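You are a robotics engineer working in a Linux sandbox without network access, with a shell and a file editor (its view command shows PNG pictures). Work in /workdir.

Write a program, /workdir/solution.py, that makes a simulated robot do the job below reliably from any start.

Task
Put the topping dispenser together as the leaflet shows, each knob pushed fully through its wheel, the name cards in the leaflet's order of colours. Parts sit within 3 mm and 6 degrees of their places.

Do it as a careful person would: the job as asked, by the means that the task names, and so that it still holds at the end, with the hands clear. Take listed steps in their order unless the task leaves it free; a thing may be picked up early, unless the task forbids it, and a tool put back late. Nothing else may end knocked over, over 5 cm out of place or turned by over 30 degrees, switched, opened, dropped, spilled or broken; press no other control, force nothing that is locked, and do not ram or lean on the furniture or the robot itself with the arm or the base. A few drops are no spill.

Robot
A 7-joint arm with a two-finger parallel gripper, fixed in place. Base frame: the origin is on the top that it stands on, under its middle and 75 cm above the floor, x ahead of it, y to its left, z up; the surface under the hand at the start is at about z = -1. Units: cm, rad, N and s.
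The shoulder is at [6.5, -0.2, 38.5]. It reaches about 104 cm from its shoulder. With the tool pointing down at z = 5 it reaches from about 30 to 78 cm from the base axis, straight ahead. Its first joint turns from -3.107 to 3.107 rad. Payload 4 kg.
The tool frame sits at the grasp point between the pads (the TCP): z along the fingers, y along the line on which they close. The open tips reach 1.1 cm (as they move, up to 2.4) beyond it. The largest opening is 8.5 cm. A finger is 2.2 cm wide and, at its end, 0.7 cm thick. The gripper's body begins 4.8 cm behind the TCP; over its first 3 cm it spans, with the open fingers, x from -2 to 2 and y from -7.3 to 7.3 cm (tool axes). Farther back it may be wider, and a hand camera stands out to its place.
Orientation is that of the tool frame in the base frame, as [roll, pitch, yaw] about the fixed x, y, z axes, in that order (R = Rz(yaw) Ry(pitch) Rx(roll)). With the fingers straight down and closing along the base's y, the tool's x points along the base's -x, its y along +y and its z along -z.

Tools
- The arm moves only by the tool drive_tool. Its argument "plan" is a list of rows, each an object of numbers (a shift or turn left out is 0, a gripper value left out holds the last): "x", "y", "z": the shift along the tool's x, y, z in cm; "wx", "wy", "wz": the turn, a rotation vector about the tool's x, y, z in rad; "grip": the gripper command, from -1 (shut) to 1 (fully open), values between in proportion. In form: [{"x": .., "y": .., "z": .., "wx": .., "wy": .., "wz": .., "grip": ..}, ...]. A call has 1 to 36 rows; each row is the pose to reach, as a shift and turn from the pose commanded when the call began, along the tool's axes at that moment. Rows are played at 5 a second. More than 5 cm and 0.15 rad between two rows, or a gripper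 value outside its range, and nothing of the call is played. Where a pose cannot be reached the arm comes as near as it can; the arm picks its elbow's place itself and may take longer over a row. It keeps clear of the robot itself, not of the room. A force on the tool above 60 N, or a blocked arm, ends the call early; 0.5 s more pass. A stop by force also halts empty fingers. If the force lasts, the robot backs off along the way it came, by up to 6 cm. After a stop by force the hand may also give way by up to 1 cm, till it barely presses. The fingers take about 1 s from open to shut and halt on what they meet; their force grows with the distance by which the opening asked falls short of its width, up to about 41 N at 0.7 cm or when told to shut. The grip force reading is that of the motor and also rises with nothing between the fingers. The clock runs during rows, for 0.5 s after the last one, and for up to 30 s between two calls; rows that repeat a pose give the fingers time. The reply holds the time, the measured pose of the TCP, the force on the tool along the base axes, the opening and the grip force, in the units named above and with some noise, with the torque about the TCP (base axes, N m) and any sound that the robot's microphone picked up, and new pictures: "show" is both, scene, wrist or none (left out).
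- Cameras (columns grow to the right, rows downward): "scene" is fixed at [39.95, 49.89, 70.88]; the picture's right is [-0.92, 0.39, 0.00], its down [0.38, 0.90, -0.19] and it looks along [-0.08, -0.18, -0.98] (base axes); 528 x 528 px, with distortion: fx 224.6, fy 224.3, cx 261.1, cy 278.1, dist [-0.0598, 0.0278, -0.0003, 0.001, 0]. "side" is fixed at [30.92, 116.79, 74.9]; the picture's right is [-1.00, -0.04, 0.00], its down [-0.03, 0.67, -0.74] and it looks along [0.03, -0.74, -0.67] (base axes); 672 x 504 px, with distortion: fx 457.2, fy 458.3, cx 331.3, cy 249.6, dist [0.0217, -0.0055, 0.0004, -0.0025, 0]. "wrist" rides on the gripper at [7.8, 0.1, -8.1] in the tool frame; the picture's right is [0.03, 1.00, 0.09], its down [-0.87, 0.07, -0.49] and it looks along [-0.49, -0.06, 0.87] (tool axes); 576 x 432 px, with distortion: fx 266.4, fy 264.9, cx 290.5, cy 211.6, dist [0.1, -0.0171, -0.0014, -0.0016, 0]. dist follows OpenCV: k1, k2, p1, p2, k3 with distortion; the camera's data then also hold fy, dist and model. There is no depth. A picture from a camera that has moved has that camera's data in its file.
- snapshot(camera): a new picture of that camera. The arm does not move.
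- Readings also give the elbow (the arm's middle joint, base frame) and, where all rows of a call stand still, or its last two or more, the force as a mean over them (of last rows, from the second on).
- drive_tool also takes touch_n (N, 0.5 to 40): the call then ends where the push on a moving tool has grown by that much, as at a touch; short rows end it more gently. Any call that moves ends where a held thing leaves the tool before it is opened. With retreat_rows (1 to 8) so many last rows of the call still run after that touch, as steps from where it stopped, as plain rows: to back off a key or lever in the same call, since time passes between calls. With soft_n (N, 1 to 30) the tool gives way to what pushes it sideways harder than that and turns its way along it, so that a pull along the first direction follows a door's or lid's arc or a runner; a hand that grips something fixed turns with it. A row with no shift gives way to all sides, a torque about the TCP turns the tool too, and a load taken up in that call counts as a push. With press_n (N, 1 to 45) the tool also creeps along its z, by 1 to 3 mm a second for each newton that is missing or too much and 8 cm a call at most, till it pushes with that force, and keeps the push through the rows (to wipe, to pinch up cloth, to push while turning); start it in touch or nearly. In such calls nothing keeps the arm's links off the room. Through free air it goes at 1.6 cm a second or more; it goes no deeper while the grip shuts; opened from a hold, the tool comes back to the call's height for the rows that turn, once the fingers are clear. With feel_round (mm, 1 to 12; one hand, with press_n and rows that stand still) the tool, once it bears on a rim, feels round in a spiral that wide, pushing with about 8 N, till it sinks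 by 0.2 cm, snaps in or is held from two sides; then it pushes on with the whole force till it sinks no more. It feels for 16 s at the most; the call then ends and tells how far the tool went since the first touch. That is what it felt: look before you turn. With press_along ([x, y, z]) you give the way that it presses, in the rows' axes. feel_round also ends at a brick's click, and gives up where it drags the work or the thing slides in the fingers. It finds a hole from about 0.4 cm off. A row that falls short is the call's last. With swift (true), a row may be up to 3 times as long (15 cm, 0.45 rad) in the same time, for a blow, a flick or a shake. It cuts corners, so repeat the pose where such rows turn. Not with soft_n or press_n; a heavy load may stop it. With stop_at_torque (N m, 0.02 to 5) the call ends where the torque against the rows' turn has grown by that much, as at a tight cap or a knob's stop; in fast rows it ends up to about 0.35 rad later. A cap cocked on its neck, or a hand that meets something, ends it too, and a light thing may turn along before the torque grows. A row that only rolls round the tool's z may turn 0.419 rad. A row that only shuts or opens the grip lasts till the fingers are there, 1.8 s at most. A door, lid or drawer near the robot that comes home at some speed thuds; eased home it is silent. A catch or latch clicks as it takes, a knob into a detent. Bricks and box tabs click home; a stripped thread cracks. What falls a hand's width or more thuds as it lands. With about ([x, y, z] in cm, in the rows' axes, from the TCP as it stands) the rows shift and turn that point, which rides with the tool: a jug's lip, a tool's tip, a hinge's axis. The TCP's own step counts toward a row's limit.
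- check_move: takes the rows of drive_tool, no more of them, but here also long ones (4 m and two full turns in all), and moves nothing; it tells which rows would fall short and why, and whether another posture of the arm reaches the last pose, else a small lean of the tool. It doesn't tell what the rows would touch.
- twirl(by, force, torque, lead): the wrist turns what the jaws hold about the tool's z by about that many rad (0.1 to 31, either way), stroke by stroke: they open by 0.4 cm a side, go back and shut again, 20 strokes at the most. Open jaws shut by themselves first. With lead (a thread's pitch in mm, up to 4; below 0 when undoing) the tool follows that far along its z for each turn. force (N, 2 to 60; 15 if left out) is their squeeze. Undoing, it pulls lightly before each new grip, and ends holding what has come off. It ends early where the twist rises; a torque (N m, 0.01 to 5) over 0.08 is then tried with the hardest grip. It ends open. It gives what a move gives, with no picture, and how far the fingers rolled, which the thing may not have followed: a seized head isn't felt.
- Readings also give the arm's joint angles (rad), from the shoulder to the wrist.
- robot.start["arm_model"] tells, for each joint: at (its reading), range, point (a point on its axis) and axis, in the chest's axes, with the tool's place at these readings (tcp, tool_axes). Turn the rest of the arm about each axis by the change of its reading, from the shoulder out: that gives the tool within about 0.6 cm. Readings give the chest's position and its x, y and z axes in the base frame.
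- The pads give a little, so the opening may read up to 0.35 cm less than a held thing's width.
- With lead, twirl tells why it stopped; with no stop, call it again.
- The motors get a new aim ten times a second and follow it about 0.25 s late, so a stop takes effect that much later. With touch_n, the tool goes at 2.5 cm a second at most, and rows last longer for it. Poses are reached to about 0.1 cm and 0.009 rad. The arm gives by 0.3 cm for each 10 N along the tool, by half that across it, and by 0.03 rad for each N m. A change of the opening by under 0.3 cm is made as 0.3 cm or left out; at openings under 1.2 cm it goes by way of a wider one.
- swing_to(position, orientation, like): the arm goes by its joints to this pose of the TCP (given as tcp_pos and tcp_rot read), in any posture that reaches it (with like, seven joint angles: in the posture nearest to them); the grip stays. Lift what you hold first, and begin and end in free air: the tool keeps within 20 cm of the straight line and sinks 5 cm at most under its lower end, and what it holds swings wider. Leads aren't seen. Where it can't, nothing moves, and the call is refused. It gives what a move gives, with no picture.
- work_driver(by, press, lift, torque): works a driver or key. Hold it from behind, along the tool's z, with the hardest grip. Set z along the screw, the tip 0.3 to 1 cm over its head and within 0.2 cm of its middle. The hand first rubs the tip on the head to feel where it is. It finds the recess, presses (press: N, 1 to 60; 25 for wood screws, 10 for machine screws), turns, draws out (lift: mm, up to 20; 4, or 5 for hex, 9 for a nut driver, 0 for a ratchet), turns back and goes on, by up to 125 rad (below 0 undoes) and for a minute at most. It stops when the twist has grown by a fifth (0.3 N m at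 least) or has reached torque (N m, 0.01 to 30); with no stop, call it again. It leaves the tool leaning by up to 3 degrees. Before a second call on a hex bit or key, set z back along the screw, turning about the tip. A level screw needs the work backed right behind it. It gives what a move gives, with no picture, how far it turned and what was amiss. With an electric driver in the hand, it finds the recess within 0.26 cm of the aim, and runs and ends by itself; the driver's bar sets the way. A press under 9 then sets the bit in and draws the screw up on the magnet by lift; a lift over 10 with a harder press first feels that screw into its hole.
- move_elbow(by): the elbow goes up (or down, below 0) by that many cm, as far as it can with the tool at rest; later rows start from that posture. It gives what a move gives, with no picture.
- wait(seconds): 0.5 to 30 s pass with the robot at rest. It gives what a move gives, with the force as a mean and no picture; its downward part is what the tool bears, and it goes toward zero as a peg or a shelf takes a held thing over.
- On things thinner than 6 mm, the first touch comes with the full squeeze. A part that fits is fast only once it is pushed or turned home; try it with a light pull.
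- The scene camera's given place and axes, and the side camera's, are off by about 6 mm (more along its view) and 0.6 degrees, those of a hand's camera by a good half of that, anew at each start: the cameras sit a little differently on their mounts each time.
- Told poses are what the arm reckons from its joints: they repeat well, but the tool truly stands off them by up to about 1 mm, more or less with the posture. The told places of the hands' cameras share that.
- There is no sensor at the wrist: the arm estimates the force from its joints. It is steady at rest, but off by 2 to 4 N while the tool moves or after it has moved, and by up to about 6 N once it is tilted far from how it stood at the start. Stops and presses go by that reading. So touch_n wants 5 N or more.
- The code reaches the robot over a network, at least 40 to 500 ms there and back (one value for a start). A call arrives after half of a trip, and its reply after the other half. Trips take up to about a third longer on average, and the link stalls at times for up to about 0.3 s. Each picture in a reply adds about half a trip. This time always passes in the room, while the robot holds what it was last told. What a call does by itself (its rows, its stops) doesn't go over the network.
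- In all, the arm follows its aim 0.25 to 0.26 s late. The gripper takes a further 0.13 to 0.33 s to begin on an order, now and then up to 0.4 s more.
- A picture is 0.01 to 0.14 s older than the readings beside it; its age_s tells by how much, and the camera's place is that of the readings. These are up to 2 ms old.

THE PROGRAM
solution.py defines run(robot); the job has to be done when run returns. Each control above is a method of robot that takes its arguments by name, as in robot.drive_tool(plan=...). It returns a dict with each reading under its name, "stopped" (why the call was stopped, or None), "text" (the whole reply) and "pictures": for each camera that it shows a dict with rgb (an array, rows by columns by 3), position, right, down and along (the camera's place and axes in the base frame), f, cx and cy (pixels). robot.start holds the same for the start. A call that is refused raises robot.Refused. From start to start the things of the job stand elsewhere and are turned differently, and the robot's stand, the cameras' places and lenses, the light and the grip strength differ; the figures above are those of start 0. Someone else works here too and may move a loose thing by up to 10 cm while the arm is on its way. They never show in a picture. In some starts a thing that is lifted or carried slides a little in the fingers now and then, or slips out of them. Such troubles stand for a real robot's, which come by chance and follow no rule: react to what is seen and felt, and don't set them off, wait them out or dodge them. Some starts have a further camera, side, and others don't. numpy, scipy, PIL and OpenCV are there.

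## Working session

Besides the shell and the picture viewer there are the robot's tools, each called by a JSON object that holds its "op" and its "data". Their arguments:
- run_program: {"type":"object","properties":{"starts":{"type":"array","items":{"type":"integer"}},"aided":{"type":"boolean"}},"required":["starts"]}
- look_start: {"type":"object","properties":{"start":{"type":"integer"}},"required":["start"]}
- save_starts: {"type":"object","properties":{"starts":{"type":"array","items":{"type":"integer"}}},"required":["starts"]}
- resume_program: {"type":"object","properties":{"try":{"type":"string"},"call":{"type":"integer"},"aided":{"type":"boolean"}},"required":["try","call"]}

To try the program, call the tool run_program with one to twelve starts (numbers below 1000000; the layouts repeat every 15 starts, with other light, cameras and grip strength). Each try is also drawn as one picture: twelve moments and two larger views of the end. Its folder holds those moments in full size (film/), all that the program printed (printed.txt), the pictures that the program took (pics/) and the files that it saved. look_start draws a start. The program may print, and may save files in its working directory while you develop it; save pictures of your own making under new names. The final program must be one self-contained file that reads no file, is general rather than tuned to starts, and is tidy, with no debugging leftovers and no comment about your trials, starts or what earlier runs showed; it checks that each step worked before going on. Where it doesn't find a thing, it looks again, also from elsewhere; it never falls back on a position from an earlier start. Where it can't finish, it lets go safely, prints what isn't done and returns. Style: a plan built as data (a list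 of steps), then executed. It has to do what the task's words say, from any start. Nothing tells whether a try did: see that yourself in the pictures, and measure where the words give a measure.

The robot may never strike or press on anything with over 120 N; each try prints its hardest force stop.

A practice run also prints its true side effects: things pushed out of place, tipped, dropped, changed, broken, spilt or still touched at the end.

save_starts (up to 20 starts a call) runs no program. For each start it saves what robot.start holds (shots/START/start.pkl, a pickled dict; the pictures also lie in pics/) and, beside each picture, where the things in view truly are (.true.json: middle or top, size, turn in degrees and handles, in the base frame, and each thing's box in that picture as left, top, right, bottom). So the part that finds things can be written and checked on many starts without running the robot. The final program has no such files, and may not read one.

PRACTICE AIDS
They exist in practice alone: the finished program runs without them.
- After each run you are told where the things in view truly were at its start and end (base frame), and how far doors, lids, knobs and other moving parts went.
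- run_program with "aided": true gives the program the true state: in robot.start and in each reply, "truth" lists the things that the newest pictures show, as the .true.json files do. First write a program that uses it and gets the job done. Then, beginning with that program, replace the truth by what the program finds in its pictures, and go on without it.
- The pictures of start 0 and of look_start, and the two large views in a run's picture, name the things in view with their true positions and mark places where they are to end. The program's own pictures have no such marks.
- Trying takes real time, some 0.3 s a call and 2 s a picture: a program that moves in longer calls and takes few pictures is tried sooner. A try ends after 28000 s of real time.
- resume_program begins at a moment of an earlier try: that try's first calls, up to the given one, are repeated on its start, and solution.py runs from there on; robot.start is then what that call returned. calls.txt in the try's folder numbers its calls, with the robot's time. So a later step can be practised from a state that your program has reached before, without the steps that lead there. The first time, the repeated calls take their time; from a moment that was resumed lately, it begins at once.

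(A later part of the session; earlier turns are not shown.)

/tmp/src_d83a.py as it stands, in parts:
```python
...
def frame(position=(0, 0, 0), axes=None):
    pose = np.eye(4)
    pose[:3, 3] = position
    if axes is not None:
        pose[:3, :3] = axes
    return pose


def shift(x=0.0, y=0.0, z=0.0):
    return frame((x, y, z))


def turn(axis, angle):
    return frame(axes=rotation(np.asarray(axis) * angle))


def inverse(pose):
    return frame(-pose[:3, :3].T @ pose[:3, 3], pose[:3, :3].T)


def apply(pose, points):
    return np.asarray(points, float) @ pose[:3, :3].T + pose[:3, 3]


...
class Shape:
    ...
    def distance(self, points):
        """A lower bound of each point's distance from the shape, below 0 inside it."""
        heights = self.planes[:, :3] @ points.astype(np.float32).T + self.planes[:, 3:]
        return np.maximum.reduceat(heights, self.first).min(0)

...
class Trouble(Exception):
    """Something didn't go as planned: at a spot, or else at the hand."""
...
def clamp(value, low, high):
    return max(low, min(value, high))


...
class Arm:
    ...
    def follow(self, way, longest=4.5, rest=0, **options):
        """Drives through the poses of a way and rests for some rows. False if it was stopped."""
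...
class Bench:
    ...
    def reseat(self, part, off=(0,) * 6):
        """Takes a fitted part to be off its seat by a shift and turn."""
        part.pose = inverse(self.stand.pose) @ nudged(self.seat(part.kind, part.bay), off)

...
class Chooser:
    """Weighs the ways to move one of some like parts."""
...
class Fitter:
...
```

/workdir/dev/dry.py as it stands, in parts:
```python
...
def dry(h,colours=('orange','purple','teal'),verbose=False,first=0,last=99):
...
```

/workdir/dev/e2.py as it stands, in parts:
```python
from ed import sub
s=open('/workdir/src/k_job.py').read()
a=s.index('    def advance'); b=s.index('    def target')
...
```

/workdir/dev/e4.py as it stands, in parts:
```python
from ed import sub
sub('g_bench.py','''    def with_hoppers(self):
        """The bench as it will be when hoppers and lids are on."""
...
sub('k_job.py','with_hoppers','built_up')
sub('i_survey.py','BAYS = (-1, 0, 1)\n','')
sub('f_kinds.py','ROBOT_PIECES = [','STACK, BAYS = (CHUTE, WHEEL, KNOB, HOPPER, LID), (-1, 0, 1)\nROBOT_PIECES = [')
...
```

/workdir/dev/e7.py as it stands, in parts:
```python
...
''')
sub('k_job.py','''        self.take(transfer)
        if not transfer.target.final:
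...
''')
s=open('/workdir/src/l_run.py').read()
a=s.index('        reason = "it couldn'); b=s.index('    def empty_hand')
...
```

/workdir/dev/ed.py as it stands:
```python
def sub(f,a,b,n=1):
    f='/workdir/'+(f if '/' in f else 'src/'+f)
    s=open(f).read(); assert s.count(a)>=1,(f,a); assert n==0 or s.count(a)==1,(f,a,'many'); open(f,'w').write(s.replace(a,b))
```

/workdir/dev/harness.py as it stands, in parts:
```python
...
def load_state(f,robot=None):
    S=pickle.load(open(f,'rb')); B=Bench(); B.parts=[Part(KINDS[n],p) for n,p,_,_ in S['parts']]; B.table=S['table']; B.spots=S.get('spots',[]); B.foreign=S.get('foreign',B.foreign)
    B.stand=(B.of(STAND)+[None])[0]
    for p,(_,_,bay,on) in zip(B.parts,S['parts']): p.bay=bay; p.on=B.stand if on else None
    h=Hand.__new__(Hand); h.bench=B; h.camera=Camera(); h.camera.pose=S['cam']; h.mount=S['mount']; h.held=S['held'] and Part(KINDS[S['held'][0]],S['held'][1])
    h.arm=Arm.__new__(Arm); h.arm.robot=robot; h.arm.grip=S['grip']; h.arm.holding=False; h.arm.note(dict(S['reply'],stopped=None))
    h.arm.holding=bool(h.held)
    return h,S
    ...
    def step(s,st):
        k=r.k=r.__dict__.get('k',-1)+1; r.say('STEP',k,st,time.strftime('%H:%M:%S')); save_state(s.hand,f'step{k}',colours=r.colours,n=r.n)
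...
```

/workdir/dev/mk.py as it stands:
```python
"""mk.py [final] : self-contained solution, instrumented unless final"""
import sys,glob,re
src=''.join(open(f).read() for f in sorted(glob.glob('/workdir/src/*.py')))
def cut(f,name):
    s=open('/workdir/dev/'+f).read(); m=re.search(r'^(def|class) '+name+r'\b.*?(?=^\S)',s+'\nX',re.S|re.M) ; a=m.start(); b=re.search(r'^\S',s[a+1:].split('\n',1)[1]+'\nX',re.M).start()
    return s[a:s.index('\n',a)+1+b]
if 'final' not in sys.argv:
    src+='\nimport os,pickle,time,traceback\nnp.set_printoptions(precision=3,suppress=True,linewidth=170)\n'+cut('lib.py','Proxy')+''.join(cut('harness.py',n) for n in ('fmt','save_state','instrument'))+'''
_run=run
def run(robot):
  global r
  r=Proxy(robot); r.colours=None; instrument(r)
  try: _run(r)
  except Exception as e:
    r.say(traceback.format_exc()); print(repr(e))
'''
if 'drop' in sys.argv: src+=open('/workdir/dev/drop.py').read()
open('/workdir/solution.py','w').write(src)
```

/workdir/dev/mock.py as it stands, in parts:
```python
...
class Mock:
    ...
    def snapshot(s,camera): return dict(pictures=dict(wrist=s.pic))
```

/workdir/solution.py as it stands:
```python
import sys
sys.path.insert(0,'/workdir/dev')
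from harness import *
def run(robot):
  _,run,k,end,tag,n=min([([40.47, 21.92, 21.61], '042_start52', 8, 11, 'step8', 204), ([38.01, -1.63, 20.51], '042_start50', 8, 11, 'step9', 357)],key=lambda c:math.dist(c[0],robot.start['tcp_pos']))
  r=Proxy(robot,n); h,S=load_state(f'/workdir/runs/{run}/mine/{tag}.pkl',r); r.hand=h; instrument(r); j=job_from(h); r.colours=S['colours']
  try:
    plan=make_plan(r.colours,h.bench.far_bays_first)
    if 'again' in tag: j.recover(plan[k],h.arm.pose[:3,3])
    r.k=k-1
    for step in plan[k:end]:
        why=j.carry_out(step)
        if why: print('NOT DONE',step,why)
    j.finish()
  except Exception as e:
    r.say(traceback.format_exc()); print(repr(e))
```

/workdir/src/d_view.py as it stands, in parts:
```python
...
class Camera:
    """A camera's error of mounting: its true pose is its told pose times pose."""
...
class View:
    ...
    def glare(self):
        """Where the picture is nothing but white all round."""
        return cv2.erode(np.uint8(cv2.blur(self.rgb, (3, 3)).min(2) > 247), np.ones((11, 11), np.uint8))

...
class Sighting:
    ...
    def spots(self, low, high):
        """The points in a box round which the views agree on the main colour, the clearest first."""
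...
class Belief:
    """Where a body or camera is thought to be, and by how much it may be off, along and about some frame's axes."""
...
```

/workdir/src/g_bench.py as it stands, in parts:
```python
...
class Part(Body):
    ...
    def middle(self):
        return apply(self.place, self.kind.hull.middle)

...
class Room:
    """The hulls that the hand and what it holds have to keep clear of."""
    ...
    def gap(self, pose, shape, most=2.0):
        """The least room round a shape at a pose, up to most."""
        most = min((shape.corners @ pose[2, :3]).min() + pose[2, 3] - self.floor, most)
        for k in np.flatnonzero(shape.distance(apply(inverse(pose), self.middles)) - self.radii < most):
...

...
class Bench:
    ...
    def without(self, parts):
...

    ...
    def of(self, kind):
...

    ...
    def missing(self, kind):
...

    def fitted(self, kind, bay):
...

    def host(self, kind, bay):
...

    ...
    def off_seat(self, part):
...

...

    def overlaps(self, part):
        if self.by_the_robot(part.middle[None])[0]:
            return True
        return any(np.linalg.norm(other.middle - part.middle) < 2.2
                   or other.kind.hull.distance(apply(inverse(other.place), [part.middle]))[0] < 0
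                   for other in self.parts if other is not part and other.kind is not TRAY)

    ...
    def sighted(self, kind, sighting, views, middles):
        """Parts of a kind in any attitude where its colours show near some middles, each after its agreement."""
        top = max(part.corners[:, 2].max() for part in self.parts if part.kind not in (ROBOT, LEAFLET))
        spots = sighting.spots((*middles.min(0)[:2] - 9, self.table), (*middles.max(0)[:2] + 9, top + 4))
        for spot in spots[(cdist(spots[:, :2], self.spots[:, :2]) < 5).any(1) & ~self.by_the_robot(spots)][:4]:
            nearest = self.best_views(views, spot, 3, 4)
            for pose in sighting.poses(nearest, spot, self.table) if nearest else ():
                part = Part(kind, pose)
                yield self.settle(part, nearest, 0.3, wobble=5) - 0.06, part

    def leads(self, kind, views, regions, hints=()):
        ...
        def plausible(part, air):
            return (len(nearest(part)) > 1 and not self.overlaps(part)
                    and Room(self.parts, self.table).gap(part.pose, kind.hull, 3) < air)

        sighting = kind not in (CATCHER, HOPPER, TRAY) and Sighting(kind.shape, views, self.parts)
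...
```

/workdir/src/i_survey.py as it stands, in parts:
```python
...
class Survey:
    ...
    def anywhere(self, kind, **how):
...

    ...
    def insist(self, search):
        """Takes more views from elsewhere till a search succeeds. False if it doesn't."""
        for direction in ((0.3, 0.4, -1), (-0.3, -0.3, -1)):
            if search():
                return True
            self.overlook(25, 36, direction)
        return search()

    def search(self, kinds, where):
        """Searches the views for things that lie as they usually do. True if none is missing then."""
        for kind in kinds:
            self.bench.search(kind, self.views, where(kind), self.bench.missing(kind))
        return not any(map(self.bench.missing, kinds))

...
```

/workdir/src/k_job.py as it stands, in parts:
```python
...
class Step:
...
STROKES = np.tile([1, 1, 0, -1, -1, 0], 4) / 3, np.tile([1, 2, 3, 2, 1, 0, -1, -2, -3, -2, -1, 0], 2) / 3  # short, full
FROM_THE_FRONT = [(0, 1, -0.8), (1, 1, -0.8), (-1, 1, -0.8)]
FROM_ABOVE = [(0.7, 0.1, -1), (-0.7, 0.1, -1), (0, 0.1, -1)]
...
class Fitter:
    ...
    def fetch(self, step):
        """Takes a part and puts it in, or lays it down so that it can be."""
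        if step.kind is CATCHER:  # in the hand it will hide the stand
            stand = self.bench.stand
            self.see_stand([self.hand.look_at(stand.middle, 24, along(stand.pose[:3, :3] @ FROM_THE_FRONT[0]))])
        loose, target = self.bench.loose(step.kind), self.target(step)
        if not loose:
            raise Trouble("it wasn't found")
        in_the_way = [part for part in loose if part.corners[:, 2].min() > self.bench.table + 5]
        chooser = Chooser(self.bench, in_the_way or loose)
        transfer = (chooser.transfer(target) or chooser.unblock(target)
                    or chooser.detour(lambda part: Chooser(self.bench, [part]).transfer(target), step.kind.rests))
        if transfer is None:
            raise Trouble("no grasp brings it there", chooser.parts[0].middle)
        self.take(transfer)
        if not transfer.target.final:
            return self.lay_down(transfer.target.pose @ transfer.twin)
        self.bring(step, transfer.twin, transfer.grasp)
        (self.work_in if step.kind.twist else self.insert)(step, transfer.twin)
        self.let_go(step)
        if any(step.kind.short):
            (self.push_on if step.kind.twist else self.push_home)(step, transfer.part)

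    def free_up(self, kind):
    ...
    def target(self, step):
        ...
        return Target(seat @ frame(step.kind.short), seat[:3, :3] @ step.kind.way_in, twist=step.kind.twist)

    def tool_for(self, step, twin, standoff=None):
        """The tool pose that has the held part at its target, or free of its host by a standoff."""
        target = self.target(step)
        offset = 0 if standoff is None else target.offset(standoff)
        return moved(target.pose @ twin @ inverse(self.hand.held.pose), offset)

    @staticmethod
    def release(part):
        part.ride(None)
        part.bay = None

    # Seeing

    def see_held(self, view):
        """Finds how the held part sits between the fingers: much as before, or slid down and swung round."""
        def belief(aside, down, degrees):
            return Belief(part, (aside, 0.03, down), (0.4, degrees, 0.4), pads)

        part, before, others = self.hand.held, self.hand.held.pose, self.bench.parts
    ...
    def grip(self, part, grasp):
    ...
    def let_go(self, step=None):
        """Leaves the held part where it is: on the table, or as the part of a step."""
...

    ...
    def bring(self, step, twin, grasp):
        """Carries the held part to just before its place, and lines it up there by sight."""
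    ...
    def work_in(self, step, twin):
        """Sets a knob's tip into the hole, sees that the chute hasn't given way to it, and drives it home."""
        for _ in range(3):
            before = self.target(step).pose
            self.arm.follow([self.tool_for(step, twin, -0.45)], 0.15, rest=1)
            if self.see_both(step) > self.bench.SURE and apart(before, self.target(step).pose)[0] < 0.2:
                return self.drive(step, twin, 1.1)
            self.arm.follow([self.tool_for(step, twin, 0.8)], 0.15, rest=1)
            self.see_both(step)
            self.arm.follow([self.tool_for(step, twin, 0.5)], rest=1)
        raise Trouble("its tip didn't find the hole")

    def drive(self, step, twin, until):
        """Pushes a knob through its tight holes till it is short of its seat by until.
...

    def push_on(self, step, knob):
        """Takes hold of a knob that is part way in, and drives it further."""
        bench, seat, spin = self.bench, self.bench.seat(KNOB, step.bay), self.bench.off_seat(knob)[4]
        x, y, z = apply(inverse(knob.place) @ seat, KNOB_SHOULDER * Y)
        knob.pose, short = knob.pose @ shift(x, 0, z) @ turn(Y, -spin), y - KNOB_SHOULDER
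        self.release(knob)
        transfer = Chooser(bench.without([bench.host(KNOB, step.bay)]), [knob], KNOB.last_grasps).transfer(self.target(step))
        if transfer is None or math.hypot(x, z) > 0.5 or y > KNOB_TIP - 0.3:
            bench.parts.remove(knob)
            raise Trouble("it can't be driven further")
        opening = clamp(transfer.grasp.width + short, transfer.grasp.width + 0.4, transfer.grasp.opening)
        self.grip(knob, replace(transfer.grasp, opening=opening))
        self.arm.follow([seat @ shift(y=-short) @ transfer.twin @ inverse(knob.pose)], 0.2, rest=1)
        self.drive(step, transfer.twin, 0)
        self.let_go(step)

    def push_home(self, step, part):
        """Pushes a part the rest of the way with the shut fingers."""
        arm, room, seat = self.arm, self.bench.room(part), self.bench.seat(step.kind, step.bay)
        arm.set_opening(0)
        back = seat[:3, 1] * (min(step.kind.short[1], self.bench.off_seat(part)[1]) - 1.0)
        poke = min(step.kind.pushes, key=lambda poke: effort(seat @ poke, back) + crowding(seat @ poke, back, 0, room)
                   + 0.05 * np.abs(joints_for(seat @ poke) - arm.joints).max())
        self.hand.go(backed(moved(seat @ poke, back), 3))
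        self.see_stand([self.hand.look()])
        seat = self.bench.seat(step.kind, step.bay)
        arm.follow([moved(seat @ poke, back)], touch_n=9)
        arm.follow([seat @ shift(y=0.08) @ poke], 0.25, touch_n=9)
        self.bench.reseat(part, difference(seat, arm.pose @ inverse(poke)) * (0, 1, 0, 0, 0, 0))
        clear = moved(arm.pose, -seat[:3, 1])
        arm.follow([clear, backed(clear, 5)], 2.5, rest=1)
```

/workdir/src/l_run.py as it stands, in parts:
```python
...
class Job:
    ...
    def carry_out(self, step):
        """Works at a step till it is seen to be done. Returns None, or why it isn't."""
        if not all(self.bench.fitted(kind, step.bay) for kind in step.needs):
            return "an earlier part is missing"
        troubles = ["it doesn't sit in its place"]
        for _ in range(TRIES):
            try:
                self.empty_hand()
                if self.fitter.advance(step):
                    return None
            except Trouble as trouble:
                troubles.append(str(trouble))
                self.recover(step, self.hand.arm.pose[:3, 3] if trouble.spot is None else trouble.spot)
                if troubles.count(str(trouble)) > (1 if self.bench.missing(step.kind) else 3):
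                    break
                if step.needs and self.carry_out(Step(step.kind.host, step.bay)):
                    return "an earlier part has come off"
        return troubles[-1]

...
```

```bash
cd /workdir/dev; python - <<'E'
from ed import sub
sub('i_survey.py','''        for direction in ((0.3, 0.4, -1), (-0.3, -0.3, -1)):
            if search():''','''        for direction in ((0.3, 0.4, -1), (-0.3, -0.3, -1)):
            if self.bench.missing(CATCHER) and np.mean([view.glare.mean() for view in self.views] or 0) > 0.06:
                self.look_from_afar(CATCHER)
            if search():''')
sub('i_survey.py','''    def search(self, kinds, where):''','''    def look_from_afar(self, kind):
        """Searches the scene camera's picture for a white thing, which is lost in the glare of the hand's."""
        bench, view = self.bench, View(self.hand.arm.robot.snapshot(camera="scene")["pictures"]["scene"], Camera())
        belief, known = Belief(view.camera, (0.6, 0.6, 1.2), 0.6), bench.without(bench.of(ROBOT)).parts
        for reaches in ((10, 8, 5, 4), (4, 2.5, 2)):
            fit([(view, part) for part in known], [belief], bench.parts, reaches)
        bench.search(kind, [view], self.anywhere(kind), least=0.55)

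    def search(self, kinds, where):''')
sub('g_bench.py','''    def overlaps(self, part):
        if self.by_the_robot(part.middle[None])[0]:
            return True
''','''    def overlaps(self, part):
        if self.out_of_bounds(part.middle[None])[0]:
            return True
''')
sub('g_bench.py','''    @staticmethod
    def by_the_robot(points):
        """Which points are in or on the robot's foot, where no part can be."""
        return ROBOT.hull.distance(np.minimum(points, (math.inf, math.inf, 9))) < 2.5
''','''    def out_of_bounds(self, points):
        """Which points are where no part can be: in or on the robot's foot, or far from the table."""
        off = cdist(points[:, :2], self.spots[:, :2]).min(1) > 7 if len(self.spots) else np.hypot(*points.T[:2]) > 90
        return off | (ROBOT.hull.distance(np.minimum(points, (math.inf, math.inf, 9))) < 2.5)
''')
sub('g_bench.py','spots[(cdist(spots[:, :2], self.spots[:, :2]) < 5).any(1) & ~self.by_the_robot(spots)][:4]','spots[~self.out_of_bounds(spots)][:4]')
sub('g_bench.py','''                    and Room(self.parts, self.table).gap(part.pose, kind.hull, 3) < air)
''','''                    and Room(self.without(self.of(LEAFLET)).parts, self.table).gap(part.pose, kind.hull, 3) < air)
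''')
sub('k_job.py','''        self.bring(step, transfer.twin, transfer.grasp)
        (self.work_in if step.kind.twist else self.insert)(step, transfer.twin)
        self.let_go(step)
        if any(step.kind.short):
            (self.push_on if step.kind.twist else self.push_home)(step, transfer.part)
''','''        self.put_in(step, transfer)

    def put_in(self, step, transfer):
        self.bring(step, transfer.twin, transfer.grasp)
        (self.work_in if step.kind.twist else self.insert)(step, transfer.twin)
        self.let_go(step)
        if step.kind.pushes:
            self.push_home(step, transfer.part)
''')
s=open('/workdir/src/k_job.py').read()
a=s.index('    def push_on('); b=s.index('    def push_home(')
s=s[:a]+'''    def push_on(self, step, knob):
        """Takes hold of a knob that is part way in and drives it further. One that hangs by its tip is set in anew."""
        bench, seat, spin = self.bench, self.bench.seat(KNOB, step.bay), self.bench.off_seat(knob)[4]
        x, short, z = apply(inverse(knob.place) @ seat, KNOB_SHOULDER * Y) - KNOB_SHOULDER * Y
        hanging = math.hypot(x, z) > 0.5 or short > 4.6
        grasps, until = (KNOB.grasps, NEARLY_HOME) if hanging or short > 2 else (KNOB.last_grasps, 0)
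        knob.pose = knob.pose @ frame(np.array([x, 0, z]) * (not hanging)) @ turn(Y, -spin)
        self.release(knob)
        transfer = Chooser(bench.without([bench.host(KNOB, step.bay)]), [knob], grasps).transfer(self.target(step))
        if transfer is None:
            bench.parts.remove(knob)
            raise Trouble("it can't be driven further")
        opening = clamp(transfer.grasp.width + short, transfer.grasp.width + 0.4, transfer.grasp.opening)
        self.grip(knob, replace(transfer.grasp, opening=opening))
        if hanging:
            self.arm.follow([self.arm.aim @ knob.pose @ shift(y=short - 7.2) @ inverse(knob.pose)], 0.25, rest=1)
            return self.put_in(step, transfer)
        self.arm.follow([seat @ shift(y=-short) @ transfer.twin @ inverse(knob.pose)], 0.2, rest=1)
        self.drive(step, transfer.twin, until)
        self.let_go(step)

'''+s[b:]
s=s.replace('self.drive(step, twin, 1.1)','self.drive(step, twin, NEARLY_HOME)').replace('FROM_THE_FRONT = [','NEARLY_HOME = 1.1  # from there on, a finger beside a knob\'s collar would meet the chute\nFROM_THE_FRONT = [',1)
open('/workdir/src/k_job.py','w').write(s)
sub('l_run.py','''                if step.needs and self.carry_out(Step(step.kind.host, step.bay)):''','''                if step.needs and not self.bench.fitted(step.kind, step.bay) \\
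                        and self.carry_out(Step(step.kind.host, step.bay)):''')
E
grep -n -A45 "^class Proxy" lib.py | head -60; cat dry.py | head -30
```

```text
81:class Proxy:
82-    """records the calls"""
83-    def __init__(s,robot,n=0): s.r=robot; s.start=robot.start; s.Refused=robot.Refused; s.n=n; s.log=open('log.txt','w',buffering=1); s.rec=open('rec.pkl','wb'); s.dump('start',{},robot.start); s.t=0
84-    def dump(s,name,kw,o):
85-        if 'wrist' in o.get('pictures',{}): os.makedirs('mine',exist_ok=True); cv2.imwrite(f'mine/{s.n:03d}.png',np.asarray(o['pictures']['wrist']['rgb'],np.uint8)[...,::-1],[cv2.IMWRITE_PNG_COMPRESSION,1])
86-        o=dict(o); o['pictures']={c:{k:v for k,v in p.items() if k!='rgb'} for c,p in o.get('pictures',{}).items()}
87-        pickle.dump((s.n,name,kw,o),s.rec); s.rec.flush()
88-    def say(s,*a): print(f'[{s.n} {s.t:.0f}s]',*a,file=s.log)
89-    def __getattr__(s,name):
90-        def call(**kw):
91-            o=getattr(s.r,name)(**kw); s.n+=1; s.dump(name,kw,o); s.t=o.get('time',s.t)
92-            if name!='snapshot':
93-                s.say('   ',name,len(kw.get('plan',[])),{k:v for k,v in kw.items() if k!='plan'} or '',np.round(o['tcp_pos'],2),'F',o['force'],'w',o['gripper_width'],o['grip_force'],o['stopped'] or '')
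94-            return o
95-        return call
96-def records(run):
97-    d=glob.glob(f'/workdir/runs/{run}*')[0]; f=open(d+'/rec.pkl','rb'); R={}
98-    while True:
99-        try: n,name,kw,o=pickle.load(f)
100-        except EOFError: return d,R
101-        R[n]=(name,kw,o)
102-def picture(d,R,n):
103-    p=dict(R[n][2]['pictures']['wrist']); p['rgb']=np.array(Image.open(f'{d}/mine/{n:03d}.png').convert('RGB')); return p
104-def all_views(run,cam,mount=None):
105-    d,R=records(run); V={}; w=8.5
106-    if mount is None: mount=inverse(tool_of(R[0][2]))@told_pose(R[0][2]['pictures']['wrist'])
107-    for n,(name,kw,o) in R.items():
108-        w=o.get('gripper_width',w)
109-        if name=='snapshot':
110-            p=picture(d,R,n); V[n]=View(p,cam,[Body(finger_shape(round(w,1)),told_pose(p)@inverse(mount))]); V[n].n=n
111-    return V
112-def calibrated(run):
113-    s=int(run.split('start')[1]); cam=Camera(); B=Bench(); V=all_views(run,cam); vs=list(V.values())[:22]
114-    B.stand=Part(STAND,true_stand(s)); B.parts.append(B.stand)
115-    bel=[Belief(B.stand,1.5,(0.02,0.02,3)),Belief(cam,(0.3,0.3,0.6),0.4)]
116-    for r in ((16,12,8,5),(8,4,2.5,2)): a=fit([(v,B.stand) for v in vs],bel,B.parts,r)
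117-    B.level(); return s,cam,B,V
118-def true_parts(s,kind,table):
119-    z={'wheel':2.05,'knob':2.25,'card':0.4}.get(kind.name.split()[-1],0)
120-    return [Part(kind,rest(*t['centre'][:2],table+z,t['yaw'])) for t in truth(s) if t['name'].endswith(kind.name.split()[-1])]
"""dry run of the choices"""
from harness import *
def dry(h,colours=('orange','purple','teal'),verbose=False,first=0,last=99):
    B=h.bench; F=Fitter(h); out=[]; arm=h.arm
    def goto(p): h.route(p); arm.pose=arm.aim=p; arm.joints=joints_for(p)
    def at(p): arm.pose=arm.aim=p; arm.joints=joints_for(p)
    def take(t):
        tool=t.part.place@t.grasp.pose; arm.opening=t.grasp.opening; goto(backed(tool)); B.parts.remove(t.part); t.part.pose=inverse(t.grasp.pose); h.held=t.part; arm.opening=t.grasp.width; at(moved(tool,LIFT*Z))
        if verbose: out.append(f'{t.part.kind.name[:4]}{t.cost:.1f}')
    def put(pose,bay=None):
        p=h.held; tool=pose@inverse(p.pose); h.held=None; p.pose=pose; p.on=None; B.add(p,bay); at(backed(tool))
    def lay(pose): out.append('lay-'+h.held.kind.name); goto(moved(pose@inverse(h.held.pose),3*Z)); put(pose)
    F.take,F.lay_down=take,lay; F.bring=lambda st,tw,g:(goto(F.tool_for(st,tw,STANDOFF)),put(B.seat(st.kind,st.bay)@tw,st.bay)); F.insert=F.work_in=F.push_home=lambda *a:None; F.let_go=lambda *a:None; F.inspect=lambda *a:True; F.see_stand=h.look_at=lambda *a:None
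    for st in make_plan(colours,B.far_bays_first)[first:last]:
        try:
            for _ in range(6):
                if F.advance(st): break
            else: out.append(f'LOOP {st}')
        except Trouble as t: out.append(f'FAIL {st} {t} {[p.middle[:2].round().tolist() for p in B.loose(st.kind)]}'); return out
    return out
if __name__=='__main__':
    for run in sys.argv[1:]:
        h,S=load_state(f'/workdir/runs/{run}/mine/step0.pkl'); t=time.time(); print(run,h.bench.stand.pose[:2,3].round(),round(heading(h.bench.stand.pose)/DEG),*dry(h,verbose=True),f'{time.time()-t:.0f}s',flush=True)
```

```bash
cd /workdir/dev; python - <<'E'
from dry import *
seen=set()
for f in sorted(glob.glob('/workdir/runs/0[34]*/mine/step0.pkl'))[::-1]:
    run=f.split('/')[3]; s=int(run.split('start')[1])%15
    if s in seen: continue
    seen.add(s); h,S=load_state(f); o=dry(h,last=8); o+=dry(h,verbose=True,first=8,last=11); B=h.bench; F=Fitter(h); L=[]
    for bay in BAYS:
        k=B.fitted(KNOB,bay)
        if not k: continue
        B.reseat(k,(0,-1,-0.1,4*DEG,0,0)); F.release(k); t=Chooser(B.without([B.host(KNOB,bay)]),[k],KNOB.last_grasps).transfer(F.target(Step(KNOB,bay))); L.append(t and round(t.cost,1))
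    print(run,s,*o,*L,flush=True)
E
python mk.py; free -m; df -h /workdir | tail -1
```

```text
042_start52 7 knob2.2 knob2.2 knob2.2 1.2 1.2 1.0
               total        used        free      shared  buff/cache   available
Mem:            3984         410        3193          13         666        3573
Swap:              0           0           0
/dev/vda        252G   11G   71G  14% /
Traceback (most recent call last):
  File "<stdin>", line 6, in <module>
  File "/workdir/dev/dry.py", line 17, in dry
    if F.advance(st): break
       ~~~~~~~~~^^^^
  File "/tmp/src_634d.py", line 2007, in advance
    self.fetch(step)
    ~~~~~~~~~~^^^^^^
  File "/tmp/src_634d.py", line 2038, in fetch
    loose, target = self.bench.loose(step.kind), self.target(step)
                                                 ~~~~~~~~~~~^^^^^^
  File "/tmp/src_634d.py", line 2084, in target
    seat = self.bench.seat(step.kind, step.bay)
  File "/tmp/src_634d.py", line 1228, in seat
    return self.host(kind, bay).place @ shift(bay * PITCH if kind.host is STAND else 0) @ frame(kind.seat)
           ^^^^^^^^^^^^^^^^^^^^^^^^^^
AttributeError: 'NoneType' object has no attribute 'place'
```

```bash
cd /workdir/dev; cat > dryk.py <<'E'
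from dry import *
seen=set()
for f in sorted(glob.glob('/workdir/runs/0[34]*/mine/step0.pkl'))[::-1]:
    run=f.split('/')[3]; s=int(run.split('start')[1])%15
    if s in seen or run=='042_start51': continue
    seen.add(s); h,S=load_state(f); o=dry(h,last=8); o+=dry(h,verbose=True,first=8,last=11); B=h.bench; F=Fitter(h); L=[]
    for bay in BAYS:
        k=B.fitted(KNOB,bay)
        if not k: continue
        B.reseat(k,(0,-1,-0.1,4*DEG,0,0)); F.release(k); t=Chooser(B.without([B.host(KNOB,bay)]),[k],KNOB.last_grasps).transfer(F.target(Step(KNOB,bay))); L.append(t and round(t.cost,1)); B.parts.remove(k); B.add(k,bay)
    print(run,s,*o,*L,flush=True)
E
python dryk.py
```

```text
042_start52 7 knob2.2 knob2.2 knob2.2 1.2 1.2 1.0
042_start50 5 knob3.6 knob3.1 knob2.5 3.0 1.5 1.5
042_start49 4 knob4.5 knob2.3 knob7.6 1.5 1.5 1.1
042_start46 1 knob3.5 knob2.5 knob2.2 1.5 1.5 1.1
042_start45 0 lay-lid knob2.0 knob3.6 knob3.6 1.1 1.1 1.0
042_start42 12 knob7.7 knob2.6 knob4.2 3.2 1.5 1.1
042_start41 11 knob1.9 knob3.4 knob5.1 0.7 0.9 1.0
041_start8 8 knob1.8 knob2.3 knob2.4 0.8 1.0 1.1
041_start6 6 knob1.6 knob2.0 knob2.2 0.7 1.0 1.0
041_start3 3 knob2.1 knob2.3 knob2.6 1.3 1.5 1.2
041_start2 2 knob8.8 knob2.5 knob2.2 3.2 1.5 1.0
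039_start43 13 knob1.7 knob2.2 knob2.4 0.8 1.0 1.1
038_start40 10 knob1.6 knob2.4 knob5.0 0.6 0.9 1.0
032_start44 14 lay-chute knob2.3 knob2.4 knob7.6 1.5 1.5 1.2
032_start39 9 lay-lid knob9.8 knob4.1 knob2.6 6.0 3.2 1.5
```

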